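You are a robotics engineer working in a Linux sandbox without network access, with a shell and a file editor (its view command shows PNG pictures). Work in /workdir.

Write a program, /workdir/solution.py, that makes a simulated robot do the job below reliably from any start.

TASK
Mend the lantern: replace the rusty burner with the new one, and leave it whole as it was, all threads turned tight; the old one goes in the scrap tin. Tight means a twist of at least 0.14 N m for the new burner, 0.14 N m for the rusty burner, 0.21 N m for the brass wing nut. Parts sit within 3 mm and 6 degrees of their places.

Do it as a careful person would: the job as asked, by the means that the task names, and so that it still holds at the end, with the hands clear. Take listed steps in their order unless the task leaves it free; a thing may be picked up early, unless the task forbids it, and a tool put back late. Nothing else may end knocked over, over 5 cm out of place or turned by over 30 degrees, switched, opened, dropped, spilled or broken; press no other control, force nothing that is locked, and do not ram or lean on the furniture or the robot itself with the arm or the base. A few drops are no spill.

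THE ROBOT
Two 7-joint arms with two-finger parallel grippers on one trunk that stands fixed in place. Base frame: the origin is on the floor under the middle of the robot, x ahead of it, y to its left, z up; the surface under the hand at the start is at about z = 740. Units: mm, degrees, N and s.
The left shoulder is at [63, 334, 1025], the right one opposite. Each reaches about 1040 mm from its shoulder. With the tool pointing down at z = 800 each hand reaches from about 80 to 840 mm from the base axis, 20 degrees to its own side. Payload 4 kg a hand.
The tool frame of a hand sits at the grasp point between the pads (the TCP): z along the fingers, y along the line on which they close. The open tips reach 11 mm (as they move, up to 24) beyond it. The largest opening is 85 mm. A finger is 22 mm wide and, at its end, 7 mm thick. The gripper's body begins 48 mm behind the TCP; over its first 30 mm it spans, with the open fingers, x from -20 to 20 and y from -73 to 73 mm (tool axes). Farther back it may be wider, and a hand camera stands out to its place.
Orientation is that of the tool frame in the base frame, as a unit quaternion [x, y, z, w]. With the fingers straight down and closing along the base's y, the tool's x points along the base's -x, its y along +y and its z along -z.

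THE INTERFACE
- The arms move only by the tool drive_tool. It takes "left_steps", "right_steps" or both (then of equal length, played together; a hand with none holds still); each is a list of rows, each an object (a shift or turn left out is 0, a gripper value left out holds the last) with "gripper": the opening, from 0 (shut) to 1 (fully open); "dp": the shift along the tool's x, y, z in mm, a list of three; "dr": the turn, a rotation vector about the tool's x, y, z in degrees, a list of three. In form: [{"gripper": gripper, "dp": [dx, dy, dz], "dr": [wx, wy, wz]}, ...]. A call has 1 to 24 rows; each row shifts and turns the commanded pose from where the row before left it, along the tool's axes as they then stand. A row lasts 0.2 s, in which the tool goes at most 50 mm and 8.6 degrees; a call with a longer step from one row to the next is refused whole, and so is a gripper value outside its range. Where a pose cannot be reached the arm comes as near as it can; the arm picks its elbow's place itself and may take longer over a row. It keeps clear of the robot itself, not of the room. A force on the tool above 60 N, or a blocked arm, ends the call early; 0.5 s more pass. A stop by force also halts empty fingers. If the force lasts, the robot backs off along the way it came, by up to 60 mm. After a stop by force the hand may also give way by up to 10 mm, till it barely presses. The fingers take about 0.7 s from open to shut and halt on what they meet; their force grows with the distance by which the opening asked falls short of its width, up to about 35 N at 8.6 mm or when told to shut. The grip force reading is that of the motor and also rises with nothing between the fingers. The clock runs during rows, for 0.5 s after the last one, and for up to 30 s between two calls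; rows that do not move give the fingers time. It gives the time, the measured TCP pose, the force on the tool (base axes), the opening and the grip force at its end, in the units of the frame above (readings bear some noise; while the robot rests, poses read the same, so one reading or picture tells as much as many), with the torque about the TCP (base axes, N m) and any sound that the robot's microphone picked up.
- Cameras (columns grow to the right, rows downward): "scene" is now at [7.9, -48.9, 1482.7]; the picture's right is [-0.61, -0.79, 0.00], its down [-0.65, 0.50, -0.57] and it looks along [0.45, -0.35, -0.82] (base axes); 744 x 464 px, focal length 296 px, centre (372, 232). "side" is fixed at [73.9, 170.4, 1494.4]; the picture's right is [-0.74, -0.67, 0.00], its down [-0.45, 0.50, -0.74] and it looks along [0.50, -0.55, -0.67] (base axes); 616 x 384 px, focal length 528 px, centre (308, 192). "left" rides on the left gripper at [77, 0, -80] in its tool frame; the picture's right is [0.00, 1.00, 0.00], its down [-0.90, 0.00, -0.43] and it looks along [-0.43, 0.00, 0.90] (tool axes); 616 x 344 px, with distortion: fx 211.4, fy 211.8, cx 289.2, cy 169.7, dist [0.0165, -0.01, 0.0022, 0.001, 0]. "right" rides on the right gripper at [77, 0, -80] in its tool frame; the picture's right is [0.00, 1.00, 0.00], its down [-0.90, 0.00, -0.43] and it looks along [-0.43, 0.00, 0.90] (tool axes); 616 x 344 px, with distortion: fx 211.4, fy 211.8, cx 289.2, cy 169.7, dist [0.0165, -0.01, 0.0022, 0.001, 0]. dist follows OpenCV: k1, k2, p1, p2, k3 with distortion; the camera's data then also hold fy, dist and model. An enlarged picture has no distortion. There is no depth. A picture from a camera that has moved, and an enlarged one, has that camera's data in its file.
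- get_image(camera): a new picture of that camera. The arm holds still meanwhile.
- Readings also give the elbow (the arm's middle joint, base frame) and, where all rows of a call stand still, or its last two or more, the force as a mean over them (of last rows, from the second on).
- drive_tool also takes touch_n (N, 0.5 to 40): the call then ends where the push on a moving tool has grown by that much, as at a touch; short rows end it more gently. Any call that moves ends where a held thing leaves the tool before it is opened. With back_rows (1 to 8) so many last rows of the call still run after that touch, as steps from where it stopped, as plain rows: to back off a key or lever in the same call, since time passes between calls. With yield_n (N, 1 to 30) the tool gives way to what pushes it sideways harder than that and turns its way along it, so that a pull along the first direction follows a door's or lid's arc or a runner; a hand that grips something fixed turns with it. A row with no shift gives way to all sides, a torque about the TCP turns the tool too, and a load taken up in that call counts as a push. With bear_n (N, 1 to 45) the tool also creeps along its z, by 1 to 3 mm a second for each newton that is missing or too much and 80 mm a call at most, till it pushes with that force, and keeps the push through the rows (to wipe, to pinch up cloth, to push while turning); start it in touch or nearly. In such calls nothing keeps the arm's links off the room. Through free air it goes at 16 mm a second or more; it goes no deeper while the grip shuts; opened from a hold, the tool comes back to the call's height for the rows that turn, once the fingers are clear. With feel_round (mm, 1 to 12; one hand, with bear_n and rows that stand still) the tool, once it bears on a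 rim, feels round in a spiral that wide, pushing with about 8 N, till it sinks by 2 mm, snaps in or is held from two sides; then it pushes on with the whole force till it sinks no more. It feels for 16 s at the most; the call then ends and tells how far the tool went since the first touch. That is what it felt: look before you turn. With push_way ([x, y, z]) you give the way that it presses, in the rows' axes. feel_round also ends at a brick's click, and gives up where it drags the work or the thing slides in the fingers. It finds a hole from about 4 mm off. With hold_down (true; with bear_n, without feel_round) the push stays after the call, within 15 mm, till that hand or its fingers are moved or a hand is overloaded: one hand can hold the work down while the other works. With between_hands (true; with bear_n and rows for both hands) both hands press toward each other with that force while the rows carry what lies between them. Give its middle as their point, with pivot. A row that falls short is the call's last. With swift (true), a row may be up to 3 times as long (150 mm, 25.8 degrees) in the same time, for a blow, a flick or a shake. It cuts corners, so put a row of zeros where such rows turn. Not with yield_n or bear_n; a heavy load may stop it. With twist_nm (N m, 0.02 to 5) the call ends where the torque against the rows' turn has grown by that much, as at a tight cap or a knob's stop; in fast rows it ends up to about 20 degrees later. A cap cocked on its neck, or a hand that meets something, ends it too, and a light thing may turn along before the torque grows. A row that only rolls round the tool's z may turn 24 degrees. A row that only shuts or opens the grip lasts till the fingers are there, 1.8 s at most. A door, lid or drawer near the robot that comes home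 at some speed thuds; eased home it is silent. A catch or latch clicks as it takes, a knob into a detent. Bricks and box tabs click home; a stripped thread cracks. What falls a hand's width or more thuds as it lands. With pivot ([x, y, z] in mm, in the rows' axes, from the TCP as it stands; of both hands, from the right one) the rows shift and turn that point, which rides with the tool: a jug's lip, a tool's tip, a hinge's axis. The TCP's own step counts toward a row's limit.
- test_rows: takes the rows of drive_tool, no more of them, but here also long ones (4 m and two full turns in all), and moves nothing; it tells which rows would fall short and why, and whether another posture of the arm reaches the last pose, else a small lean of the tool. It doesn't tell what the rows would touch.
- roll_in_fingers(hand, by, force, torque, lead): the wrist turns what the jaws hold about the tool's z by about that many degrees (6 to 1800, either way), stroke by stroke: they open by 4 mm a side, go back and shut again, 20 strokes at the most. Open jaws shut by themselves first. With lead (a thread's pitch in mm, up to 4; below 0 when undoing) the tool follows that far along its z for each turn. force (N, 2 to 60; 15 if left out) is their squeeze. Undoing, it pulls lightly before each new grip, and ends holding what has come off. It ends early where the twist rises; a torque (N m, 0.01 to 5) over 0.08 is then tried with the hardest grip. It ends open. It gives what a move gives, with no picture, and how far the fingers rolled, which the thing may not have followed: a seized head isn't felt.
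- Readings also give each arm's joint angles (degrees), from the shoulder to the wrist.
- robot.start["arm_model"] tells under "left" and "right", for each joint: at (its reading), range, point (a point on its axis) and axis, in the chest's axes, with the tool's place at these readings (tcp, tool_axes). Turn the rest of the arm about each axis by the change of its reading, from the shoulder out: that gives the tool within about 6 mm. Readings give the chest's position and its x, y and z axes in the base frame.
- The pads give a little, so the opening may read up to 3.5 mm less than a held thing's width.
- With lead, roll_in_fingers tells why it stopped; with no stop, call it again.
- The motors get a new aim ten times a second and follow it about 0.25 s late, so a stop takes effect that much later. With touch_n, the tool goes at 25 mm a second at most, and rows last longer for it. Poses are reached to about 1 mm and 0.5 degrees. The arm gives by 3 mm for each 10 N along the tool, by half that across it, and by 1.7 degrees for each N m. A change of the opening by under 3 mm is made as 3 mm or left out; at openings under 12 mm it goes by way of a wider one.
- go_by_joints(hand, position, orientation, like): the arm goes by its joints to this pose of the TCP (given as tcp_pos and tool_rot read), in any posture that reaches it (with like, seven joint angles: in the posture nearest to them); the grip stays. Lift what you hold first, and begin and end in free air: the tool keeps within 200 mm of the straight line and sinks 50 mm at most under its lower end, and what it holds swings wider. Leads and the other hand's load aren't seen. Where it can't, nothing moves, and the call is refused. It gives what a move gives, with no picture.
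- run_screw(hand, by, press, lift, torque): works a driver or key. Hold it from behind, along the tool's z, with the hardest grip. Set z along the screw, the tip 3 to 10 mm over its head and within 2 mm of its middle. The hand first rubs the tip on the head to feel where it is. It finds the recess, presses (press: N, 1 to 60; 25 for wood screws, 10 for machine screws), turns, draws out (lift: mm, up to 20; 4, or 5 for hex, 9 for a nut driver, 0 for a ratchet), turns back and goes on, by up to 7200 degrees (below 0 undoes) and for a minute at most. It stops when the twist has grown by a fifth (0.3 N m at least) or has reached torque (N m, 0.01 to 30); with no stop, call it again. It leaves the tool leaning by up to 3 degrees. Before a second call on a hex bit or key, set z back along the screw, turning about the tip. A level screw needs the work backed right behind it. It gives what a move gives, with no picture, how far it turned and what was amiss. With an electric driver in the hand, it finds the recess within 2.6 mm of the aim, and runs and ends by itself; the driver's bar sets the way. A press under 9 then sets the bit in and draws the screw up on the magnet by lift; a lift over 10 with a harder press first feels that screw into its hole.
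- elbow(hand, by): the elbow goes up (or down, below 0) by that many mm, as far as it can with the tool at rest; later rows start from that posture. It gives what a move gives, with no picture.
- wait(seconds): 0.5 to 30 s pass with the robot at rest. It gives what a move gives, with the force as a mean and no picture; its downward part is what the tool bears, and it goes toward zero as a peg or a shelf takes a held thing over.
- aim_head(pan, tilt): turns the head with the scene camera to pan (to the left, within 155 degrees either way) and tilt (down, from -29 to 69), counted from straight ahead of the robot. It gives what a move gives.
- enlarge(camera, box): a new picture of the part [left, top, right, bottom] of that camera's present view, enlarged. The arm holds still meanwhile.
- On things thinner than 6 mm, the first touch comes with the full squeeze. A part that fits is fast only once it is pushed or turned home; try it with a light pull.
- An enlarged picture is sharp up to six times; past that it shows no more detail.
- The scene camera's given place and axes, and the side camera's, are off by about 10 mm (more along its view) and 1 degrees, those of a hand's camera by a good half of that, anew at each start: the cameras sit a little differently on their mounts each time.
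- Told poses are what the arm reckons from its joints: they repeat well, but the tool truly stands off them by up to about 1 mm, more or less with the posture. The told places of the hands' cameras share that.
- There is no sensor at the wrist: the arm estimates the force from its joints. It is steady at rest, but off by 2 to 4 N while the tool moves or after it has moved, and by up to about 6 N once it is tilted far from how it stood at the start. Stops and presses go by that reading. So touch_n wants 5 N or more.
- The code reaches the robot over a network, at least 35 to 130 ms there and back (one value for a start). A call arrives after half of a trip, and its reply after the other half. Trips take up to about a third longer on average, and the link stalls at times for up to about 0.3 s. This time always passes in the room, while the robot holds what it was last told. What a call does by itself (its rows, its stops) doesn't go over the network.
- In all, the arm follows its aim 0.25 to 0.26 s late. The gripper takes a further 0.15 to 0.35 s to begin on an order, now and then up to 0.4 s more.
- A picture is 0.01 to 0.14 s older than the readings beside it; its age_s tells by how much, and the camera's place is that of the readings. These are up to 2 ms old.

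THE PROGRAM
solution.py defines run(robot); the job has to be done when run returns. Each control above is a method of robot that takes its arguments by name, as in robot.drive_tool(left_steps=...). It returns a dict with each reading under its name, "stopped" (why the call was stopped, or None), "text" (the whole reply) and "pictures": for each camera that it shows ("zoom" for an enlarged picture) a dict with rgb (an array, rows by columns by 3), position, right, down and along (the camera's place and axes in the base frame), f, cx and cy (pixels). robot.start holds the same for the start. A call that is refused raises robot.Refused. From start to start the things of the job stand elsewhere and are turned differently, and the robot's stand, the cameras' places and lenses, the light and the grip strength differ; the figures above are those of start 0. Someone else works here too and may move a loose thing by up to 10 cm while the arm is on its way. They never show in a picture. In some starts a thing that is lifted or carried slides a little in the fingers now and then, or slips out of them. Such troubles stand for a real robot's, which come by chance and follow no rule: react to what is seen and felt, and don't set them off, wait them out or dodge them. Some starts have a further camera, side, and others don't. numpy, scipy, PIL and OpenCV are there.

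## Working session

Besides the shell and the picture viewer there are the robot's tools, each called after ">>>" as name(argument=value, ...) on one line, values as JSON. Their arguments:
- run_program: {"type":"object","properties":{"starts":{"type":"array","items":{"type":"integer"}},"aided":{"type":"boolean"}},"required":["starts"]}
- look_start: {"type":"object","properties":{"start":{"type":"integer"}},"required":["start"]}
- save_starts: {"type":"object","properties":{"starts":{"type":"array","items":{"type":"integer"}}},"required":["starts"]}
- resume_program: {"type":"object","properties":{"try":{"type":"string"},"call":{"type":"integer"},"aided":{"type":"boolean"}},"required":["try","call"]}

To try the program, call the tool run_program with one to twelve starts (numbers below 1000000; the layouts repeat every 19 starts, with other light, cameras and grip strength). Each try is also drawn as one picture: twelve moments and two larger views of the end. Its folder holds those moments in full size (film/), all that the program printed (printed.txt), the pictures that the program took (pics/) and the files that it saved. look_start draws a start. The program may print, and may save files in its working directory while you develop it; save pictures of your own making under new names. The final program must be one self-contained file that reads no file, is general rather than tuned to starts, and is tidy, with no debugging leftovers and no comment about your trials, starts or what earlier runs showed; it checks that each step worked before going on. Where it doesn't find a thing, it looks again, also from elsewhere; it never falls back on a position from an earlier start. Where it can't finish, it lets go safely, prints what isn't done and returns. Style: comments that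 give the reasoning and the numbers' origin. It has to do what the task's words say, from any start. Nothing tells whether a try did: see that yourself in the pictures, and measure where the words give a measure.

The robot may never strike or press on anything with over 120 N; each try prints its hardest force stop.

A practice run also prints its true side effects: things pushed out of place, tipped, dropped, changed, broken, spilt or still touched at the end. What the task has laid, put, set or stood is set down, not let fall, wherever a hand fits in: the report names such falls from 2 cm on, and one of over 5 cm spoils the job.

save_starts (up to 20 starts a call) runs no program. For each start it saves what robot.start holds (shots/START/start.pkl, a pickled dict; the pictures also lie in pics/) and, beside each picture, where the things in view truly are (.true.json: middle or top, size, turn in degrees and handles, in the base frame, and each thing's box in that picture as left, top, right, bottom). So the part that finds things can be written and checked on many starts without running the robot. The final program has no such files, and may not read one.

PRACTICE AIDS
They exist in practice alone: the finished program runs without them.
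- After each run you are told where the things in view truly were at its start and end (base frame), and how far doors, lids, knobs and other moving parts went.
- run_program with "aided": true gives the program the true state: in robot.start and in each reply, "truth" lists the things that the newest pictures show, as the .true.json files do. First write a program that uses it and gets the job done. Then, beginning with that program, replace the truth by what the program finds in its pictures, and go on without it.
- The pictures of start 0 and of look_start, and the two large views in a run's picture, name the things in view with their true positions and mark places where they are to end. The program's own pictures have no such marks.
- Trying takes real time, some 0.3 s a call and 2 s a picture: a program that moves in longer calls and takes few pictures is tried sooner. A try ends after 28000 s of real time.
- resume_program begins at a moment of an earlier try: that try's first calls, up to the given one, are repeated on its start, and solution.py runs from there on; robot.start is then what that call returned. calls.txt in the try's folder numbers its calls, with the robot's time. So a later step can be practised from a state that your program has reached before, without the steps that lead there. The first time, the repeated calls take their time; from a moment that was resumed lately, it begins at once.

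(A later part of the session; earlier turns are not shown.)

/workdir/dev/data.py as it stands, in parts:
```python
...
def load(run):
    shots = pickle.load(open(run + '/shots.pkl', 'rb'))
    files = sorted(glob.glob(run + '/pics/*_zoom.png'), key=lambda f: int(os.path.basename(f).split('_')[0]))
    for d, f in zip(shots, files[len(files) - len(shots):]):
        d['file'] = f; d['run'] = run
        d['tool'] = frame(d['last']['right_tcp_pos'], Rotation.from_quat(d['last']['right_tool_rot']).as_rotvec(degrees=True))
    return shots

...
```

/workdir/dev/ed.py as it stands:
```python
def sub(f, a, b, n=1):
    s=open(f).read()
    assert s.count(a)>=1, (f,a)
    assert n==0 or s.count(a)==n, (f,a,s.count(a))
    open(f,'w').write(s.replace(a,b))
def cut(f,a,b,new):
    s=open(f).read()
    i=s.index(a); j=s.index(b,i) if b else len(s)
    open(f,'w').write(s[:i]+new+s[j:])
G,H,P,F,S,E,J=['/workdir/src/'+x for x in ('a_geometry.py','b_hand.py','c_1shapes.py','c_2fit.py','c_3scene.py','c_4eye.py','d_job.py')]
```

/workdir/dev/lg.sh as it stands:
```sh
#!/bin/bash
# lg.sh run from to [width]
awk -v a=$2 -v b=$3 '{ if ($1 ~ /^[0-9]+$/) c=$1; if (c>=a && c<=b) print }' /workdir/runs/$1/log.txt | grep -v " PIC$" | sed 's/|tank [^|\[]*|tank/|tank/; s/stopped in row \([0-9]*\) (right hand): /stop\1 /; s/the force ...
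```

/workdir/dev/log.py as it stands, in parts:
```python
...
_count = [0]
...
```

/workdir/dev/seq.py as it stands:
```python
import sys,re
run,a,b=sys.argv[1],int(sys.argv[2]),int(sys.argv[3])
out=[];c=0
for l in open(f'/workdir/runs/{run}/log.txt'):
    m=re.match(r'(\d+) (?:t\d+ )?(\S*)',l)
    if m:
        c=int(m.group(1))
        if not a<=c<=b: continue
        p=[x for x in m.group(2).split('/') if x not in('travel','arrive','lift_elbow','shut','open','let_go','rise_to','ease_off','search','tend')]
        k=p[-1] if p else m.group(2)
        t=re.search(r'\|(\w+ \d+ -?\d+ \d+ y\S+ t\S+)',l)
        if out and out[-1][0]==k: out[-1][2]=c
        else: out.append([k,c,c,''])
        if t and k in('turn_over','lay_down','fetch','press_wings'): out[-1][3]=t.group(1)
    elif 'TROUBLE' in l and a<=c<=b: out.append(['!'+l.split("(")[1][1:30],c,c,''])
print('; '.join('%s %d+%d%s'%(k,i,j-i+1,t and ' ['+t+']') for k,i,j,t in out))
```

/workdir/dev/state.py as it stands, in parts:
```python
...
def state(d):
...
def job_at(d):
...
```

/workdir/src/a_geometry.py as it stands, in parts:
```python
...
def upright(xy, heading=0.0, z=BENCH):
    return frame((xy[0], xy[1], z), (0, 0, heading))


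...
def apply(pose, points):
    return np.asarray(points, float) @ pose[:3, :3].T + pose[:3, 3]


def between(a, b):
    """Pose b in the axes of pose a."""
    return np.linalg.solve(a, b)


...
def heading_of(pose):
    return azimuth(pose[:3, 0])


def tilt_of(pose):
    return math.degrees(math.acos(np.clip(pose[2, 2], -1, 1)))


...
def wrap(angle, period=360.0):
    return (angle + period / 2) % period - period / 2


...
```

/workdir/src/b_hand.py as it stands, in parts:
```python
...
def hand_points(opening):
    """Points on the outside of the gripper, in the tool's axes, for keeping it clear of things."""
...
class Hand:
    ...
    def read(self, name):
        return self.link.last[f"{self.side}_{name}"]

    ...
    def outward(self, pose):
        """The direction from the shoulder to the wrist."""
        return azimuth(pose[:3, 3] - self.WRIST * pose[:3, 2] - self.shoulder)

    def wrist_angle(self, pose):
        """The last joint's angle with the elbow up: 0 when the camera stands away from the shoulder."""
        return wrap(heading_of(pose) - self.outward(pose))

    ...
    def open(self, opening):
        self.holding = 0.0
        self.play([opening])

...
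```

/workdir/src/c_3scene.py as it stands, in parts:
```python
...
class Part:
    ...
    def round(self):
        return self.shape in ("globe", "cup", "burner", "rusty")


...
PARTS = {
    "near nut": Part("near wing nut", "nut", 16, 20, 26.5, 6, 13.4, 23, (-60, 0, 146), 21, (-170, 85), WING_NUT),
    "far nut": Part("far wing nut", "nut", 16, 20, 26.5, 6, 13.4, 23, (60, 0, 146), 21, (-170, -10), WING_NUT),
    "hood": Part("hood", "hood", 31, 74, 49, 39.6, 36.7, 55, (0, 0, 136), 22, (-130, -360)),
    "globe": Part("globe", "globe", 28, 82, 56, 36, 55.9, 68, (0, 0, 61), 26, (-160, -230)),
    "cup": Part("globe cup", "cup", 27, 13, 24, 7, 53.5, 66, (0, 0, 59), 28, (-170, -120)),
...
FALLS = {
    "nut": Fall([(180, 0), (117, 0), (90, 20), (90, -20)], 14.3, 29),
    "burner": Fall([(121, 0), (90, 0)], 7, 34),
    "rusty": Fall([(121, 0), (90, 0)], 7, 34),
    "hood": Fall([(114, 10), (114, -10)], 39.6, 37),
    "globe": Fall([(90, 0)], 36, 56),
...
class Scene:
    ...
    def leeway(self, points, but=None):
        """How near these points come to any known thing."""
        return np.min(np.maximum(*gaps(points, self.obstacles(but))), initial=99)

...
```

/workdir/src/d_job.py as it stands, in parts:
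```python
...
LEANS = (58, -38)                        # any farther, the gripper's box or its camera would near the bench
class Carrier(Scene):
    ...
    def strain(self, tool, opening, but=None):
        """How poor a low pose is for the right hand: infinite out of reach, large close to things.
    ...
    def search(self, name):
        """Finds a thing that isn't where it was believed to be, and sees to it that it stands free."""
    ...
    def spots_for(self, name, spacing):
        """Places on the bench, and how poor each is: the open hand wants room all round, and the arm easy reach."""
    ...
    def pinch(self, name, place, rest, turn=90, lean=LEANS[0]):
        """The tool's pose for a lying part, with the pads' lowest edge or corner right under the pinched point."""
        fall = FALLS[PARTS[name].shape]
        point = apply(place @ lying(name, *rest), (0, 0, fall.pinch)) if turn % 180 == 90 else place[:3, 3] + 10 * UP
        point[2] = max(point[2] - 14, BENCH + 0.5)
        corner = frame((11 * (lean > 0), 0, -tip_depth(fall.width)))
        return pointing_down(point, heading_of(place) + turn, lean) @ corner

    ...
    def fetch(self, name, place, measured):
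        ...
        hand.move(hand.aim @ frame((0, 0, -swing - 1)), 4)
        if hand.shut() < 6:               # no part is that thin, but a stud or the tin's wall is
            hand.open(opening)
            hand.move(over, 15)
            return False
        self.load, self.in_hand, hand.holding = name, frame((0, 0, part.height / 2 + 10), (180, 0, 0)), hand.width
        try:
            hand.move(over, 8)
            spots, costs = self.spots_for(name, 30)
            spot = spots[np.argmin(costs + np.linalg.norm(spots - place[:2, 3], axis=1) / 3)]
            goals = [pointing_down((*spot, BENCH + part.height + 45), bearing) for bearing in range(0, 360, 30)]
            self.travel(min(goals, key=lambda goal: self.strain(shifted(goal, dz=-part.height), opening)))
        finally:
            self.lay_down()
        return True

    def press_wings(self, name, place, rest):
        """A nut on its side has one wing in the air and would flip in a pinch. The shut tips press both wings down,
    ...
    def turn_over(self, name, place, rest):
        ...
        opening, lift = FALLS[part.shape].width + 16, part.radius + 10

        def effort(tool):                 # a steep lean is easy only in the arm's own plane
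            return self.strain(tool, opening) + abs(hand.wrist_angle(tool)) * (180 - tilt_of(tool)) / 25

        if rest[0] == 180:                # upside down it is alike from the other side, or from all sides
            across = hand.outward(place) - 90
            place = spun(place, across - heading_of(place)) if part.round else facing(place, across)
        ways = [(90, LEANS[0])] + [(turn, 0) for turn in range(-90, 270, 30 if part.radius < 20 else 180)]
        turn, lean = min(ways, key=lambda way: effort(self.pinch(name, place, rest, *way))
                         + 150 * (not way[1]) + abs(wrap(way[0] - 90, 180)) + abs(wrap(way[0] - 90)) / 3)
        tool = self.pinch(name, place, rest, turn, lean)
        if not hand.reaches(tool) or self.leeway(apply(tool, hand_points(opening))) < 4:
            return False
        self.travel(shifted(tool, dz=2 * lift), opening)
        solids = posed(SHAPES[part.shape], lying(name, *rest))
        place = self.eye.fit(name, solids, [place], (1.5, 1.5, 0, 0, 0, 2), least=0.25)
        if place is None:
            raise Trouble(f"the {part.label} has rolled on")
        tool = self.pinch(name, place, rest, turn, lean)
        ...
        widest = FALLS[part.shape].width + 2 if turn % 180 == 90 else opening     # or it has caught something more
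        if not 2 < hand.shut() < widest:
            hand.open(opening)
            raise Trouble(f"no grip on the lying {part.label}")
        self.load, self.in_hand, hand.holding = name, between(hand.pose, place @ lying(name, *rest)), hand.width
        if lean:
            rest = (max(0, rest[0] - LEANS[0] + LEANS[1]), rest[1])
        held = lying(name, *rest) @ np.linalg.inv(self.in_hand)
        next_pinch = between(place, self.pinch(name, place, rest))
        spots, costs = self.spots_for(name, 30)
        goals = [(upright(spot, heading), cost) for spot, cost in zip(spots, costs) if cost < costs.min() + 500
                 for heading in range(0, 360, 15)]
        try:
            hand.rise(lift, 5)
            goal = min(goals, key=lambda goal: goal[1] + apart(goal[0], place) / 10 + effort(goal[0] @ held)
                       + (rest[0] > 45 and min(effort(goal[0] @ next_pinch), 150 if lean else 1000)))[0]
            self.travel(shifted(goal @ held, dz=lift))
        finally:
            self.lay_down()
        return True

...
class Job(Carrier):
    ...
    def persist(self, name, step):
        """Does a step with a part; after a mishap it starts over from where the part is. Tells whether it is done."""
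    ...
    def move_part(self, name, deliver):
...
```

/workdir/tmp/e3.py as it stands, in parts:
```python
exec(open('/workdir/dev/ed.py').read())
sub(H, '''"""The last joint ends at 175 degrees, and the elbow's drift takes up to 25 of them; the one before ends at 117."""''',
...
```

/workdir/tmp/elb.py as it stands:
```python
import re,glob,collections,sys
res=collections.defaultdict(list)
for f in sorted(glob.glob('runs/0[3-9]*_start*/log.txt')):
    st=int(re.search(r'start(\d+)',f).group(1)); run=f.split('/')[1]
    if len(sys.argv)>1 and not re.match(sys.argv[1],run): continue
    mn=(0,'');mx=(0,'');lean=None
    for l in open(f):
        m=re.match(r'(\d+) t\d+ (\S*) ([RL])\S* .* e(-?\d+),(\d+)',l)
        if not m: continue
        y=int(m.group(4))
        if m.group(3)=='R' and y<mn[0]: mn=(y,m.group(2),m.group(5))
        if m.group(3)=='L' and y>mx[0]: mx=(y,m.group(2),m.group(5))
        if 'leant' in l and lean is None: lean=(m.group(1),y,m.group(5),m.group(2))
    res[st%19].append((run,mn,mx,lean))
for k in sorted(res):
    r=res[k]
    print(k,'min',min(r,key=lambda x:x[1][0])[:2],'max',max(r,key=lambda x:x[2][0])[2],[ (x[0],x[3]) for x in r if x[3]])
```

```bash
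cd /workdir && dev/lg.sh 061_start133 262 287 175 | grep -v "lift_elbow\|look_round"; dev/lg.sh 061_start133 358 367 175 | grep -v "lift_elbow\|look_round"; cat dev/state.py; cat tmp/right.py | head -60
```

```text
262 t527 tend/turn_over/shut R1 [338.5 -440.3 764.9] b-118 F[-1 0 2] Tz0.10 w37.2 J42,-60,28,-34 e-298,1354 L-2 |hood 338 -442 759 y-31 t110 |tank 541 -142 820 y-15 t0 
263 t529 search/tend/turn_over R9 [338.6 -440.4 806.1] b-118 F[-1 -0 -3] Tz-0.08 w37.2 J52,-48,35,-45 e-275,1377 L-2 |hood 338 -442 800 y-31 t110 |tank 541 -142 820 y-15 t0 
264 t531 tend/turn_over/travel R6 [388.1 -502.5 804.6] b-75 F[-0 -0 -1] Tz-0.04 w37.2 J40,-37,38,-10 e-333,1365 L-2 |hood 389 -505 798 y12 t110 |tank 541 -142 820 y-15 t0 
265 t536 tend/turn_over/lay_down R24 [387.7 -501.6 764.8] b-75 F[-2 0 -0] Tz0.09 w37.2 J34,-43,31,-5 e-353,1345 L-2 |hood 389 -504 759 y11 t110 |tank 541 -142 820 y-15 t0 ['st
266 t538 lay_down/let_go/open R1 [387.7 -501.6 764.8] b-75 F[-2 0 -1] Tz0.09 w53.6 J34,-43,31,-5 e-353,1345 L-2 |hood 389 -504 759 y11 t110 |tank 541 -142 820 y-15 t0 
267 t540 search/sightings/rise_to R8 [387.1 -502.4 940.3] b-75 F[0 1 0] Tz-0.01 w53.6 J52,-19,58,-27 e-306,1418 L-3 |hood 389 -504 759 y11 t110 |tank 541 -142 820 y-15 t0 
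268 t541 search/sightings/travel R1 [388.6 -501.7 939.8] b-75 F[-0 1 1] Tz0.05 w85.2 J52,-19,58,-27 e-306,1417 L-3 |hood 389 -504 759 y11 t110 |tank 541 -142 820 y-15 t0 
270 t543 search/sightings/travel R3 [388.2 -505.7 863.7] b-60 F[0 1 -0] Tz-0.09 w85.2 J43,-26,45,-5 e-325,1396 L-2 |hood 389 -504 759 y11 t110 |tank 541 -142 820 y-15 t0 
272 t546 search/sightings/travel R3 [389.4 -511.0 863.1] b-37 F[0 2 -0] Tz-0.02 w85.2 J0,-0,41,-8 e-417,1410 L-2 |hood 389 -504 759 y11 t110 |tank 541 -142 820 y-15 t0 
274 t548 search/sightings/travel R3 [389.7 -515.3 863.6] b-15 F[-0 0 -1] Tz0.00 w85.2 J-6,4,41,11 e-430,1409 L-2 |hood 389 -504 759 y11 t110 |tank 541 -142 820 y-15 t0 
276 t550 search/sightings/travel R2 [390.6 -519.5 863.9] b0 F[0 1 -0] Tz0.11 w85.2 J-9,6,42,24 e-440,1408 L-2 |hood 389 -504 759 y11 t110 |tank 541 -142 820 y-15 t0 
   # fit sightings/at_rest hood r0.27 at [384.7 -524.4 740.0] d[-6.3 -5.4 0.0 | 0.0 0.0 11.3] err -4.3 -20.4 h0.3 (t110 z707)
   # fit sightings/at_rest hood r0.43 at [389.5 -509.0 740.0] d[1.5 -10.0 -0.0 | -0.0 -0.0 15.2] err 0.5 -5.0 h4.2 (t110 z707)
   # fit sightings/at_rest hood r0.37 at [387.9 -509.5 740.0] d[3.1 -9.5 -0.0 | -0.0 -0.0 7.4] err -1.1 -5.5 h-3.6 (t110 z707)
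279 t556 tend/turn_over/travel R10 [387.1 -501.3 847.5] b-75 F[0 -0 0] Tz0.05 w53.2 J12,-8,38,-39 e-393,1406 L-2 |hood 389 -504 759 y11 t110 |tank 541 -142 820 y-15 t0 
   # fit tend/turn_over hood r0.34 at [389.3 -509.7 740.0] d[0.4 0.6 -0.0 | -0.0 0.0 0.4] err 0.3 -5.7 h4.6 (t110 z707)
281 t561 search/tend/turn_over R21 [386.7 -501.9 765.6] b-74 F[-1 1 0] Tz-0.04 w53.2 J8,-12,23,-34 e-429,1365 L-2 |hood 389 -504 759 y11 t110 |tank 541 -142 820 y-15 t0 
282 t563 tend/turn_over/shut R1 [387.2 -502.3 765.9] b-74 F[-1 1 -0] Tz-0.08 w37.2 J8,-12,23,-34 e-429,1364 L-2 |hood 389 -505 759 y12 t110 |tank 541 -142 820 y-15 t0 
283 t565 search/tend/turn_over R9 [387.5 -502.3 806.9] b-74 F[0 0 -1] Tz-0.03 w37.2 J10,-10,31,-36 e-409,1388 L-2 |hood 389 -505 800 y12 t110 |tank 541 -142 820 y-15 t0 
284 t566 tend/turn_over/travel R1 [387.4 -502.1 806.5] b-75 F[0 0 -1] Tz-0.09 w37.2 J11,-11,31,-36 e-409,1387 L-2 |hood 389 -505 800 y12 t110 |tank 541 -142 820 y-15 t0 
285 t571 tend/turn_over/lay_down R24 [388.0 -502.1 765.8] b-75 F[-1 1 1] Tz-0.02 w37.2 J8,-13,24,-35 e-428,1364 L-2 |hood 390 -505 759 y12 t110 |tank 541 -142 820 y-15 t0 ['st
286 t573 lay_down/let_go/open R1 [388.0 -502.1 765.8] b-75 F[-1 1 1] Tz-0.03 w53.6 J8,-13,24,-35 e-428,1364 L-2 |hood 390 -505 759 y12 t110 |tank 541 -142 820 y-15 t0 
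287 t575 search/sightings/rise_to R7 [387.6 -502.2 940.3] b-75 F[0 -1 -1] Tz0.00 w53.6 J15,-5,55,-42 e-366,1430 L-2 |hood 390 -505 759 y12 t110 |tank 541 -142 820 y-15 t0 
   # fit sightings/at_rest hood r0.27 at [384.4 -525.4 740.0] d[-6.6 -3.4 0.0 | 0.0 0.0 11.0] err -4.6 -20.4 h0.0 (t110 z707)
   # fit sightings/at_rest hood r0.42 at [389.6 -509.8 740.0] d[1.4 -12.2 -0.0 | 0.0 -0.0 15.1] err 0.6 -4.8 h4.1 (t110 z707)
   # fit sightings/at_rest hood r0.37 at [389.1 -510.3 740.0] d[1.9 -11.7 -0.0 | -0.0 -0.0 6.8] err 0.1 -5.3 h-4.2 (t110 z707)
359 t691 tend/turn_over/travel R10 [388.2 -502.7 847.3] b-75 F[0 1 -1] Tz-0.03 w53.2 J24,-16,40,-30 e-369,1401 L-1 |hood 389 -505 759 y11 t110 |tank 541 -142 820 y-15 t0 
   # fit tend/turn_over hood r0.35 at [389.4 -510.3 740.0] d[0.3 0.4 -0.0 | -0.0 0.0 0.2] err 0.4 -5.3 h4.3 (t110 z707)
361 t696 search/tend/turn_over R21 [386.8 -502.4 764.9] b-75 F[0 2 0] Tz-0.05 w53.2 J16,-24,25,-24 e-406,1361 L-1 |hood 389 -505 759 y11 t110 |tank 541 -142 820 y-15 t0 
362 t698 tend/turn_over/shut R1 [386.9 -502.4 765.3] b-75 F[0 2 0] Tz-0.05 w37.2 J16,-24,25,-24 e-406,1361 L-1 |hood 388 -505 759 y12 t110 |tank 541 -142 820 y-15 t0 
363 t700 search/tend/turn_over R9 [386.7 -502.6 806.7] b-75 F[-1 -0 -3] Tz-0.08 w36.8 J21,-20,32,-27 e-385,1384 L-1 |hood 389 -506 797 y14 t99 |tank 541 -142 820 y-15 t0 
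364 t701 tend/turn_over/travel R1 [387.3 -501.5 806.4] b-75 F[-0 -0 -3] Tz-0.07 w36.8 J21,-20,32,-27 e-384,1384 L-1 |hood 389 -505 797 y14 t99 |tank 541 -142 820 y-15 t0 
365 t705 tend/turn_over/lay_down R24 [387.2 -502.5 775.6] b-75 F[-1 1 1] Tz-0.08 w36.8 J18,-23,27,-24 e-400,1367 L-1 |hood 389 -506 766 y14 t99 |tank 541 -142 820 y-15 t0 ['st
366 t706 lay_down/let_go/open R1 [387.7 -501.6 775.7] b-75 F[-1 1 1] Tz0.06 w52.4 J18,-23,27,-25 e-399,1367 L-1 |hood 389 -503 759 y12 t111 |tank 541 -142 820 y-15 t0 
367 t708 search/sightings/rise_to R7 [387.1 -502.0 940.9] b-75 F[-1 -0 -2] Tz0.04 w52.4 J28,-9,56,-37 e-348,1428 L-1 |hood 389 -503 759 y12 t111 |tank 541 -142 820 y-15 t0 
exec(open('/workdir/dev/data.py').read())
import time
class H: pass
def state(d):
    s=Scene.__new__(Scene)
    s.at,s.fitted,s.load,s.in_hand,s.hold=dict(d['at']),dict(d['fitted']),d['load'],d['in_hand'],d['hold']
    s.left,s.right=H(),H()
    for h,n in ((s.left,'left'),(s.right,'right')):
        h.pose=frame(d['last'][n+'_tcp_pos'],Rotation.from_quat(d['last'][n+'_tool_rot']).as_rotvec(degrees=True)); h.width=d['last'][n+'_width']
    e=Eye.__new__(Eye); e.scene=s; e.mount=d['mount']
    for k in ('wood','bare','clear'): setattr(e,k,d['more']['eye.'+k])
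    return s,e
def groups(run,a,b):
    sh=[d for d in load('runs/'+run) if a<=d['call']<=b]
    i=0
    while i<len(sh):
        d=sh[i]
        if d['where'].endswith('look_round'): yield sh[i:i+4]; i+=4
        else:
            if d['where'].endswith('sightings'): yield [d]
            i+=1
def job_at(d):
    s=Job.__new__(Job)
    s.at,s.fitted,s.load,s.in_hand,s.hold=dict(d['at']),dict(d['fitted']),d['load'],d['in_hand'],d['hold']
    class L: pass
    link=L(); link.last=d['last']; link.robot=L(); link.robot.start={}
    s.left,s.right=Hand(link,'left'),Hand(link,'right')
    s.right.shoulder=np.array([63,-334,1025.]); s.left.shoulder=np.array([63,334,1025.])
    e=Eye.__new__(Eye); e.scene=s; e.mount=d['mount']; e.hand=s.right
    for k in ('wood','bare','clear'): setattr(e,k,d['more']['eye.'+k])
    s.eye=e; s.work=d['more']['work']; s.home=d['more']['home']; s.engaged=d['more']['engaged']
    return s
def layouts(where='take_off'):
    import re
    out={}
    for r in sorted(glob.glob('runs/04[189]_*')+glob.glob('runs/05*'),reverse=True):
        k=int(r.split('start')[1])%19
        if k in out or not os.path.exists(r+'/shots.pkl'): continue
        for d in pickle.load(open(r+'/shots.pkl','rb')):
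            if where in d['where'] and d['hold'] is not None and 'eye.bare' in d['more']:
                out[k]=d; break
    return dict(sorted(out.items()))
exec(open('/workdir/dev/state.py').read())
LAY=pickle.load(open('tmp/layouts.pkl','rb'))
def best(s,name,rest):
    hand,part=s.right,PARTS[name]
    opening=FALLS[part.shape].width+16
    def effort(tool): return s.strain(tool, opening) + abs(hand.wrist_angle(tool)) * (180 - tilt_of(tool)) / 25
    place=upright((0,0)); nxt=between(place,s.pinch(name,place,rest))
    in_hand=between(s.pinch(name,place,rest),place@lying(name,*rest))
    held=lying(name,max(0,rest[0]-96),rest[1])@np.linalg.inv(in_hand)
    spots,costs=s.spots_for(name,30)
    goals=[(upright(spot,h),c) for spot,c in zip(spots,costs) if c<costs.min()+500 for h in range(0,360,15)]
    a=min(((c+effort(g@nxt),*g[:2,3],heading_of(g@nxt)) for g,c in goals))
    b=min(((c+effort(g@held),*g[:2,3],heading_of(g@held)) for g,c in goals))
    return '%s pinch %.0f at %.0f,%.0f b%.0f; down %.0f at %.0f,%.0f b%.0f'%(name,*a,*b)
for k,d in LAY.items():
    if k in (1,2,5,7,9,12,14,16,17): continue
    s=job_at(d); s.forget('new'); out=[]
    for name in ['new',*NUTS,'hood','globe','cup']:
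        s.forget(name); s.load=name; s.in_hand=frame((0,0,PARTS[name].grip),(180,0,0))
        if name=='far nut':
            h=s.hold; s.hold=None; out.append(best(s,name,(117,0))); s.hold=h
        spots,costs=s.spots_for(name,10)
        i=np.argmin(costs+np.linalg.norm(spots-s.work-PARTS[name].spot,axis=1))
        s.at[name]=s.heading_for(upright(spots[i],WORK_HEADING)); s.load=None
    s.hold=None; s.forget('rusty'); out.append(best(s,'rusty',(90,0)))
    s.forget('new'); out.append(best(s,'new',(90,0)))
    print(k,' | '.join(out))
```

```bash
cd /workdir && sed -i "s/link.robot.start={}/link.robot.start={'chest position':[0,0,1025],'arm_model':{s:{'point':[0,[63,y,0]]} for s,y in (('left',334),('right',-334))}}/" dev/state.py && cat > tmp/h1.py <<'EOF'
exec(open('/workdir/dev/state.py').read())
d=[d for d in load('runs/061_start133') if d['call']==278][0]
s=job_at(d); name='hood'; rest=(114,10)
print({k:v[:2,3].round() for k,v in s.at.items()})
hand,part=s.right,PARTS[name]
opening=FALLS[part.shape].width+16
def effort(tool): return s.strain(tool, opening) + abs(hand.wrist_angle(tool)) * (180 - tilt_of(tool)) / 25
place=upright((0,0))
spots,costs=s.spots_for(name,30)
print(sorted(zip(costs.round(),map(tuple,spots.tolist())))[:30])
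for lean in (58,45,35):
    nxt=between(place,s.pinch(name,place,rest,90,lean))
    R=[]
    for spot,c in zip(spots,costs):
        if c>costs.min()+900: continue
        for h in range(0,360,15):
            t=upright(spot,h)@nxt
            R.append((c+effort(t),c,s.strain(t,opening),*spot,heading_of(t),hand.wrist_angle(t),hand.outward(t),s.leeway(apply(t,hand_points(opening)))))
    print(lean)
    for r in sorted(R)[:6]: print(np.round(r).astype(int))
EOF
python tmp/h1.py
```

```text
{'tin': array([ 575., -452.]), 'new': array([ 381., -330.]), 'lantern': array([ 540., -143.]), 'near nut': array([371., -60.]), 'far nut': array([ 371., -160.])}
[(np.float64(0.0), (330.0, -480.0)), (np.float64(0.0), (330.0, -450.0)), (np.float64(0.0), (360.0, -510.0)), (np.float64(0.0), (360.0, -480.0)), (np.float64(0.0), (390.0, -510.0)), (np.float64(0.0), (390.0, -480.0)), (np.float64(37.0), (360.0, -450.0)), (np.float64(65.0), (390.0, -450.0)), (np.float64(136.0), (600.0, -630.0)), (np.float64(140.0), (570.0, -630.0)), (np.float64(259.0), (420.0, -540.0)), (np.float64(290.0), (420.0, -510.0)), (np.float64(294.0), (420.0, -480.0)), (np.float64(298.0), (420.0, -450.0)), (np.float64(508.0), (420.0, -420.0)), (np.float64(522.0), (480.0, -300.0)), (np.float64(626.0), (360.0, -420.0)), (np.float64(662.0), (390.0, -420.0)), (np.float64(663.0), (600.0, -300.0)), (np.float64(667.0), (630.0, -300.0)), (np.float64(684.0), (510.0, -300.0)), (np.float64(684.0), (570.0, -300.0)), (np.float64(732.0), (510.0, -600.0)), (np.float64(736.0), (600.0, -600.0)), (np.float64(740.0), (540.0, -300.0)), (np.float64(740.0), (570.0, -600.0)), (np.float64(744.0), (540.0, -600.0)), (np.float64(778.0), (450.0, -270.0)), (np.float64(778.0), (630.0, -270.0)), (np.float64(816.0), (420.0, -240.0))]
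58
[ 233    0   10  390 -510  -75  -96   21   26]
[ 263    0   13  390 -510  -90 -108   18   26]
[ 267    0   13  360 -510  -90 -110   20   26]
[ 279  136  137  600 -630  -30   -2  -28   11]
[ 288  140  147  570 -630  -30    1  -31   11]
[ 290    0   15  390 -510 -105 -119   14   32]
45
[ 142  136    3  600 -630  -30   -2  -28   19]
[ 148  140    7  570 -630  -30    0  -30   19]
[ 164    0   10  390 -510  -75  -86   11   41]
[ 175    0   10  390 -480  -75  -92   17   19]
[ 193    0   13  390 -510  -90 -100   10   39]
[ 195    0   13  360 -510  -90 -101   11   42]
35
[ 117    0   10  390 -510  -75  -76    1   58]
[ 126    0   10  390 -480  -75  -83    8   29]
[ 141  136    3  600 -630  -30   -2  -28   28]
[ 142    0   13  390 -510  -90  -92    2   54]
[ 142    0   13  360 -510  -90  -93    3   55]
[ 147  140    7  570 -630  -30    0  -30   28]
```

```bash
cd /workdir && cat > tmp/e4.py <<'EOF'
exec(open('/workdir/dev/ed.py').read())
sub(J, '''        ways = [(90, LEANS[0])] + [(turn, 0) for turn in range(-90, 270, 30 if part.radius < 20 else 180)]
        turn, lean = min(ways, key=lambda way: effort(self.pinch(name, place, rest, *way))
                         + 150 * (not way[1]) + abs(wrap(way[0] - 90, 180)) + abs(wrap(way[0] - 90)) / 3)
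''', '''        spots, costs = self.spots_for(name, 30)
        goals = [(upright(spot, heading), cost) for spot, cost in zip(spots, costs - costs.min()) if cost < 500
                 for heading in range(0, 360, 15)]
        next_pinch = between(place, self.pinch(name, place, rest))
        elsewhere = 150 + min(1000, *(cost + effort(goal @ next_pinch) for goal, cost in goals))
        ways = [(90, LEANS[0])] + [(turn, 0) for turn in range(-90, 270, 30 if part.radius < 20 else 180)]
        turn, lean = min(ways, key=lambda way: effort(self.pinch(name, place, rest, *way))
                         + elsewhere * (not way[1]) + abs(wrap(way[0] - 90, 180)) + abs(wrap(way[0] - 90)) / 3)
''')
sub(J, '''        next_pinch = between(place, self.pinch(name, place, rest))
        spots, costs = self.spots_for(name, 30)
        goals = [(upright(spot, heading), cost) for spot, cost in zip(spots, costs) if cost < costs.min() + 500
                 for heading in range(0, 360, 15)]
        try:''', '''        next_pinch = between(place, self.pinch(name, place, rest))
        try:''')
EOF
python tmp/e4.py; grep -n "def turn_over" -A58 src/d_job.py | tail -50; cat > tmp/c5.py <<'EOF'
self.persist('hood', lambda: (self.search('hood'), self.move_part('hood', self.park)))
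print('done', _count[0])
EOF
python dev/mk.py real runs/061_start133 278 tmp/c5.py
```

```text
396-        def effort(tool):                 # a steep lean is easy only in the arm's own plane
397-            return self.strain(tool, opening) + abs(hand.wrist_angle(tool)) * (180 - tilt_of(tool)) / 25
398-
399-        if rest[0] == 180:                # upside down it is alike from the other side, or from all sides
400-            across = hand.outward(place) - 90
401-            place = spun(place, across - heading_of(place)) if part.round else facing(place, across)
402-        spots, costs = self.spots_for(name, 30)
403-        goals = [(upright(spot, heading), cost) for spot, cost in zip(spots, costs - costs.min()) if cost < 500
404-                 for heading in range(0, 360, 15)]
405-        next_pinch = between(place, self.pinch(name, place, rest))
406-        elsewhere = 150 + min(1000, *(cost + effort(goal @ next_pinch) for goal, cost in goals))
407-        ways = [(90, LEANS[0])] + [(turn, 0) for turn in range(-90, 270, 30 if part.radius < 20 else 180)]
408-        turn, lean = min(ways, key=lambda way: effort(self.pinch(name, place, rest, *way))
409-                         + elsewhere * (not way[1]) + abs(wrap(way[0] - 90, 180)) + abs(wrap(way[0] - 90)) / 3)
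410-        tool = self.pinch(name, place, rest, turn, lean)
411-        if not hand.reaches(tool) or self.leeway(apply(tool, hand_points(opening))) < 4:
412-            return False
413-        self.travel(shifted(tool, dz=2 * lift), opening)
414-        solids = posed(SHAPES[part.shape], lying(name, *rest))
415-        place = self.eye.fit(name, solids, [place], (1.5, 1.5, 0, 0, 0, 2), least=0.25)
416-        if place is None:
417-            raise Trouble(f"the {part.label} has rolled on")
418-        tool = self.pinch(name, place, rest, turn, lean)
419-        hand.play(line(shifted(tool, dz=2 * lift), tool, 4), touch_n=8)
420-        widest = FALLS[part.shape].width + 2 if turn % 180 == 90 else opening     # or it has caught something more
421-        if not 2 < hand.shut() < widest:
422-            hand.open(opening)
423-            raise Trouble(f"no grip on the lying {part.label}")
424-        self.load, self.in_hand, hand.holding = name, between(hand.pose, place @ lying(name, *rest)), hand.width
425-        if lean:
426-            rest = (max(0, rest[0] - LEANS[0] + LEANS[1]), rest[1])
427-        held = lying(name, *rest) @ np.linalg.inv(self.in_hand)
428-        next_pinch = between(place, self.pinch(name, place, rest))
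429-        try:
430-            hand.rise(lift, 5)
431-            goal = min(goals, key=lambda goal: goal[1] + apart(goal[0], place) / 10 + effort(goal[0] @ held)
432-                       + (rest[0] > 45 and min(effort(goal[0] @ next_pinch), 150 if lean else 1000)))[0]
433-            self.travel(shifted(goal @ held, dz=lift))
434-        finally:
435-            self.lay_down()
436-        return True
437-
438-
439-# ---------------------------------------------------------------- the job
440-
441-class Job(Carrier):
442-    def __init__(self, robot):
443-        super().__init__(robot)
444-        self.home = None                  # where the lantern stood
445-        self.engaged = {name: PARTS[name].thread.run for name in (*NUTS, "rusty")}     # degrees screwed in
```

>>> resume_program(try="061_start133", call=278, aided=true)

```text
start 133: the program ran to its end; ended at 989 s after 269 calls; force stops 0; side effects: none; picture: runs/062_start133/film.png
truly, at the start (base frame, mm): lantern tank middle [519.0, -271.0, 820.0], turned -95.0 degrees; globe cup middle [519.0, -271.0, 805.0], turned -95.0 degrees; glass globe middle [519.0, -271.0, 842.0], turned -95.0 degrees; lantern hood middle [519.0, -271.0, 913.0], turned -95.0 degrees; new burner middle [530.0, -48.0, 759.0], turned -162.0 degrees; brass wing nut middle [524.0, -211.0, 896.0], turned -95.0 degrees; brass wing nut middle [514.0, -331.0, 896.0], turned -95.0 degrees; rusty burner middle [519.0, -271.0, 802.0], turned -95.0 degrees; scrap tin top [575.0, -450.0, 744.0], turned -90.0 degrees; scrap tin middle [575.0, -450.0, 757.0], turned -90.0 degrees
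truly, at the end (base frame, mm): lantern tank middle [541.0, -142.0, 820.0], turned -15.0 degrees; globe cup middle [540.0, -142.0, 805.0], turned -15.0 degrees; glass globe middle [540.0, -142.0, 842.0], turned -15.0 degrees; lantern hood middle [401.0, -499.0, 777.0], turned -15.0 degrees; new burner middle [362.0, -335.0, 759.0], turned 164.0 degrees; brass wing nut middle [370.0, -59.0, 750.0], turned -60.0 degrees; brass wing nut middle [371.0, -159.0, 750.0], turned -15.0 degrees; rusty burner middle [541.0, -142.0, 802.0], turned -15.0 degrees; scrap tin top [575.0, -450.0, 744.0], turned -90.0 degrees; scrap tin middle [575.0, -450.0, 757.0], turned -90.0 degrees; fork bracket middle [510.0, 292.0, 802.0], turned -90.0 degrees; fork bracket middle [585.0, 292.0, 802.0], turned -90.0 degrees; lantern leaflet middle [835.0, -544.0, 873.0], turned -96.0 degrees
! 300 the right hand does not get to its place
! 331 the hood has rolled on
! 362 the right hand does not get to its place
! 372 go_by_joints was refused (it found no way there; nothing moved)
done 546
```

```bash
cd /workdir && python dev/seq.py 062_start133 278 550;  dev/lg.sh 062_start133 278 380 200 | grep -v "lift_elbow\|look_round" | grep -v "sightings" | cut -c1-200 | head -70
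```

```text
sightings 279+4; at_rest 283+1; turn_over 284+17 [hood 389 -504 759 y11 t110]; !the right hand does not get t 300+1; sightings 301+11; unfold 312+1; sightings 313+1; at_rest 314+1; turn_over 315+17 [hood 389 -504 759 y11 t110]; !the hood has rolled on',)
 331+1; sightings 332+2; unfold 334+1; sightings 335+10; at_rest 345+1; turn_over 346+17 [hood 389 -504 759 y11 t110]; !the right hand does not get t 362+1; sightings 363+10; !go_by_joints was refused  372+1; look_round 373+1; unfold 374+1; look_round 375+26; sightings 401+14; at_rest 415+1; look_round 416+20; fetch 436+22 [hood 380 -496 850 y28 t120]; lay_down 458+3 [hood 377 -501 759 y30 t111]; sightings 461+4; at_rest 465+1; turn_over 466+6 [hood 390 -505 800 y10 t110]; lay_down 472+2 [hood 393 -505 759 y10 t111]; sightings 474+11; at_rest 485+1; turn_over 486+33 [hood 383 -505 823 y69 t14]; lay_down 519+2 [hood 385 -509 777 y73 t0]; sightings 521+2; unfold 523+1; sightings 524+3; at_rest 527+1; pick_up 528+7; on_bench 535+1; close_on 536+3; pick_up 539+1; set_down 540+1; in_hand 541+1; set_down 542+4; on_bench 546+1
284 t558 tend/turn_over/travel R3 [387.4 -517.9 864.9] b-9 F[-0 1 -0] Tz-0.07 w53.2 J-8,1,33,21 e-429,1417 L-2 |hood 389 -504 759 y11 t110 |tank 541 -142 820 y-15 t0 
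286 t560 tend/turn_over/travel R3 [386.7 -512.5 865.2] b-22 F[-0 -0 -0] Tz0.03 w53.2 J-6,-4,15,12 e-407,1428 L-2 |hood 389 -504 759 y11 t110 |tank 541 -142 820 y-15 t0 
288 t562 tend/turn_over/travel R3 [386.2 -506.5 864.4] b-35 F[-2 0 0] Tz0.12 w53.2 J14,-7,-4,-2 e-360,1430 L-2 |hood 389 -504 759 y11 t110 |tank 541 -142 820 y-15 t0 
290 t569 tend/turn_over/travel R3 [386.4 -503.8 865.4] b-42 F[-1 0 -0] Tz0.07 w53.2 J-84,-79,-71,55 e-633,1299 L-2 |hood 389 -504 759 y11 t110 |tank 541 -142 820 y-15 t0 
292 t572 tend/turn_over/travel R3 [387.1 -503.6 865.6] b-43 F[-2 0 1] Tz0.05 w53.2 J-75,-77,-59,53 e-585,1346 L-1 |hood 389 -504 759 y11 t110 |tank 541 -142 820 y-15 t0 
294 t574 tend/turn_over/travel R3 [388.1 -502.9 866.4] b-45 F[-1 0 -0] Tz0.20 w53.2 J-86,-81,-78,51 e-636,1282 L-2 |hood 389 -504 759 y11 t110 |tank 541 -142 820 y-15 t0 
296 t577 tend/turn_over/travel R1 [388.2 -502.9 865.4] b-45 F[-1 -0 1] Tz0.21 w53.2 J-78,-79,-68,49 e-599,1326 L-1 |hood 389 -504 759 y11 t110 |tank 541 -142 820 y-15 t0 
298 t580 turn_over/travel/arrive R5 [388.9 -503.0 866.0] b-45 F[-2 -0 0] Tz0.08 w53.2 J-77,-78,-68,48 e-595,1328 L-1 |hood 389 -504 759 y11 t110 |tank 541 -142 820 y-15 t0 
299 t581 turn_over/travel/arrive R5 [389.5 -502.0 865.0] b-46 F[-3 1 -1] Tz0.19 w53.2 J-86,-81,-84,47 e-636,1270 L0 |hood 389 -504 759 y11 t110 |tank 541 -142 820 y-15 t0 
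300 t582 turn_over/travel/arrive R5 [391.4 -501.1 864.1] b-48 F[-3 2 1] Tz0.08 w53.2 J-86,-82,-91,42 e-632,1252 L-0 |hood 389 -504 759 y11 t110 |tank 541 -142 820 y-15 t0 
   # TROUBLE turn_over/travel/arrive: ('the right hand does not get to its place',)
315 t614 tend/turn_over/travel R3 [392.4 -515.7 865.0] b-9 F[-1 1 1] Tz0.01 w53.2 J-13,5,33,16 e-437,1416 L-2 |hood 389 -504 759 y11 t110 |tank 541 -142 820 y-15 t0 
317 t616 tend/turn_over/travel R3 [390.6 -510.4 865.2] b-22 F[1 -0 0] Tz0.06 w53.2 J-10,2,15,6 e-412,1427 L-2 |hood 389 -504 759 y11 t110 |tank 541 -142 820 y-15 t0 
319 t618 tend/turn_over/travel R3 [388.8 -504.8 865.3] b-35 F[-2 0 -1] Tz0.09 w53.2 J16,-0,-4,-10 e-356,1430 L-2 |hood 389 -504 759 y11 t110 |tank 541 -142 820 y-15 t0 
321 t625 tend/turn_over/travel R3 [390.2 -501.3 865.5] b-44 F[-3 1 -0] Tz0.08 w53.2 J-86,-80,-77,52 e-637,1284 L-2 |hood 389 -504 759 y11 t110 |tank 541 -142 820 y-15 t0 
323 t628 tend/turn_over/travel R3 [392.0 -501.7 867.1] b-46 F[-3 2 -2] Tz-0.01 w53.2 J-86,-81,-82,48 e-635,1276 L-2 |hood 389 -504 759 y11 t110 |tank 541 -142 820 y-15 t0 
325 t632 tend/turn_over/travel R3 [389.1 -496.9 867.9] b-56 F[-3 0 -1] Tz0.34 w53.2 J-82,-87,-109,21 e-581,1211 L-2 |hood 389 -504 759 y11 t110 |tank 541 -142 820 y-15 t0 
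327 t637 tend/turn_over/travel R1 [387.9 -493.5 850.7] b-56 F[-3 1 -1] Tz0.32 w53.2 J-84,-86,-118,17 e-585,1155 L-1 |hood 389 -504 759 y11 t110 |tank 541 -142 820 y-15 t0 
329 t639 turn_over/travel/arrive R3 [381.8 -489.7 846.2] b-75 F[-2 0 -0] Tz0.25 w53.2 J-62,-92,-114,-9 e-478,1176 L-1 |hood 389 -504 759 y11 t110 |tank 541 -142 820 y-15 t0 
330 t640 turn_over/travel/arrive R1 [383.5 -488.9 846.3] b-75 F[-4 0 1] Tz0.41 w53.2 J-61,-92,-112,-8 e-475,1187 L-1 |hood 389 -504 759 y11 t110 |tank 541 -142 820 y-15 t0 
   # fit tend/turn_over hood r0.22 at [389.9 -508.9 740.0] d[-0.8 -0.0 -0.0 | -0.0 -0.0 -0.6] err 0.9 -4.9 h3.6 (t110 z707)
   # TROUBLE search/tend/turn_over: ('the hood has rolled on',)
346 t670 tend/turn_over/travel R3 [389.8 -517.6 865.4] b-9 F[0 -0 -2] Tz0.02 w53.2 J-10,3,32,19 e-432,1417 L-1 |hood 389 -504 759 y11 t110 |tank 541 -142 820 y-15 t0 
348 t672 tend/turn_over/travel R3 [388.8 -512.3 865.4] b-22 F[1 -0 -0] Tz0.06 w53.2 J-8,-2,15,11 e-409,1428 L-0 |hood 389 -504 759 y11 t110 |tank 541 -142 820 y-15 t0 
350 t674 tend/turn_over/travel R3 [388.1 -506.3 864.7] b-35 F[-1 0 -0] Tz0.06 w53.2 J15,-6,-4,-4 e-359,1430 L-1 |hood 389 -504 759 y11 t110 |tank 541 -142 820 y-15 t0 
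352 t681 tend/turn_over/travel R3 [388.4 -502.9 865.2] b-43 F[0 -1 0] Tz-0.08 w53.2 J-86,-79,-74,54 e-639,1288 L-2 |hood 389 -504 759 y11 t110 |tank 541 -142 820 y-15 t0 
354 t684 tend/turn_over/travel R3 [388.8 -503.3 865.5] b-43 F[-2 -1 -0] Tz0.16 w53.2 J-75,-77,-60,51 e-584,1345 L-2 |hood 389 -504 759 y11 t110 |tank 541 -142 820 y-15 t0 
356 t687 tend/turn_over/travel R3 [390.6 -502.8 866.8] b-45 F[-2 -0 -1] Tz-0.02 w53.2 J-86,-81,-80,50 e-636,1280 L-1 |hood 389 -504 759 y11 t110 |tank 541 -142 820 y-15 t0 
358 t690 tend/turn_over/travel R1 [390.5 -503.0 866.2] b-45 F[-2 1 -1] Tz-0.03 w53.2 J-77,-78,-68,48 e-594,1328 L-2 |hood 389 -504 759 y11 t110 |tank 541 -142 820 y-15 t0 
360 t693 turn_over/travel/arrive R5 [389.8 -502.8 866.4] b-45 F[-2 2 -0] Tz0.20 w53.2 J-81,-79,-74,48 e-614,1306 L-2 |hood 389 -504 759 y11 t110 |tank 541 -142 820 y-15 t0 
361 t694 turn_over/travel/arrive R5 [390.8 -502.8 866.2] b-46 F[-1 1 -1] Tz0.08 w53.2 J-86,-81,-84,46 e-634,1269 L-3 |hood 389 -504 759 y11 t110 |tank 541 -142 820 y-15 t0 
362 t695 turn_over/travel/arrive R5 [392.2 -501.0 864.7] b-49 F[-2 1 -1] Tz0.10 w53.2 J-86,-82,-92,40 e-631,1249 L-2 |hood 389 -504 759 y11 t110 |tank 541 -142 820 y-15 t0 
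   # TROUBLE turn_over/travel/arrive: ('the right hand does not get to its place',)
   # TROUBLE travel/unfold/call: ('go_by_joints was refused (it found no way there; nothing moved)',)
```

```bash
cd /workdir && python - <<'EOF'
exec(open('/workdir/dev/ed.py').read())
sub(J,"(180 - tilt_of(tool)) / 25","(180 - tilt_of(tool)) / 12")
EOF
python dev/mk.py real runs/061_start133 278 tmp/c5.py
```

```text
(no output)
```

>>> resume_program(try="061_start133", call=278, aided=true)

```text
start 133: the program ran to its end; ended at 774 s after 166 calls; force stops 0; side effects: none; picture: runs/063_start133/film.png
truly, at the start (base frame, mm): lantern tank middle [519.0, -271.0, 820.0], turned -95.0 degrees; globe cup middle [519.0, -271.0, 805.0], turned -95.0 degrees; glass globe middle [519.0, -271.0, 842.0], turned -95.0 degrees; lantern hood middle [519.0, -271.0, 913.0], turned -95.0 degrees; new burner middle [530.0, -48.0, 759.0], turned -162.0 degrees; brass wing nut middle [524.0, -211.0, 896.0], turned -95.0 degrees; brass wing nut middle [514.0, -331.0, 896.0], turned -95.0 degrees; rusty burner middle [519.0, -271.0, 802.0], turned -95.0 degrees; scrap tin top [575.0, -450.0, 744.0], turned -90.0 degrees; scrap tin middle [575.0, -450.0, 757.0], turned -90.0 degrees
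truly, at the end (base frame, mm): lantern tank middle [541.0, -142.0, 820.0], turned -15.0 degrees; globe cup middle [540.0, -142.0, 805.0], turned -15.0 degrees; glass globe middle [540.0, -142.0, 842.0], turned -15.0 degrees; lantern hood middle [385.0, -509.0, 777.0], turned 70.0 degrees; new burner middle [362.0, -335.0, 759.0], turned 164.0 degrees; brass wing nut middle [370.0, -59.0, 750.0], turned -60.0 degrees; brass wing nut middle [371.0, -159.0, 750.0], turned -15.0 degrees; rusty burner middle [541.0, -142.0, 802.0], turned -15.0 degrees; scrap tin top [575.0, -450.0, 744.0], turned -90.0 degrees; scrap tin middle [575.0, -450.0, 757.0], turned -90.0 degrees; fork bracket middle [510.0, 292.0, 802.0], turned -90.0 degrees; fork bracket middle [585.0, 292.0, 802.0], turned -90.0 degrees; lantern leaflet middle [835.0, -544.0, 873.0], turned -96.0 degrees
! 307 the hood has rolled on
! 326 the hood has rolled on
! 347 the hood has rolled on
! 368 the hood has rolled on
! 387 the hood has rolled on
! 408 the hood has rolled on
! 444 the hood can't be stood up
EXC Stuck("the hood can't be stood up") at call 444
```

```bash
cd /workdir && python dev/seq.py 063_start133 278 550; python tmp/elb.py '063_.*'
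```

```text
sightings 279+4; at_rest 283+1; turn_over 284+6 [hood 565 -627 799 y57 t110]; lay_down 290+2 [hood 565 -627 759 y57 t110]; sightings 292+4; at_rest 296+1; turn_over 297+11 [hood 565 -627 759 y57 t110]; !the hood has rolled on',)
 307+1; sightings 308+9; at_rest 317+1; turn_over 318+9 [hood 565 -627 759 y57 t110]; !the hood has rolled on',)
 326+1; sightings 327+9; at_rest 336+1; turn_over 337+11 [hood 565 -627 759 y57 t110]; !the hood has rolled on',)
 347+1; sightings 348+9; at_rest 357+1; turn_over 358+11 [hood 565 -627 759 y57 t110]; !the hood has rolled on',)
 368+1; sightings 369+9; at_rest 378+1; turn_over 379+9 [hood 565 -627 759 y57 t110]; !the hood has rolled on',)
 387+1; sightings 388+9; at_rest 397+1; turn_over 398+11 [hood 565 -627 759 y57 t110]; !the hood has rolled on',)
 408+1; sightings 409+9; at_rest 418+1; turn_over 419+24 [hood 383 -504 826 y68 t14]; lay_down 443+2 [hood 385 -509 777 y70 t0]; !the hood can't be stood up",) 444+1
0 min ('063_start133', (-638, 'tend/turn_over/travel', '1292')) max (0, '') []
```

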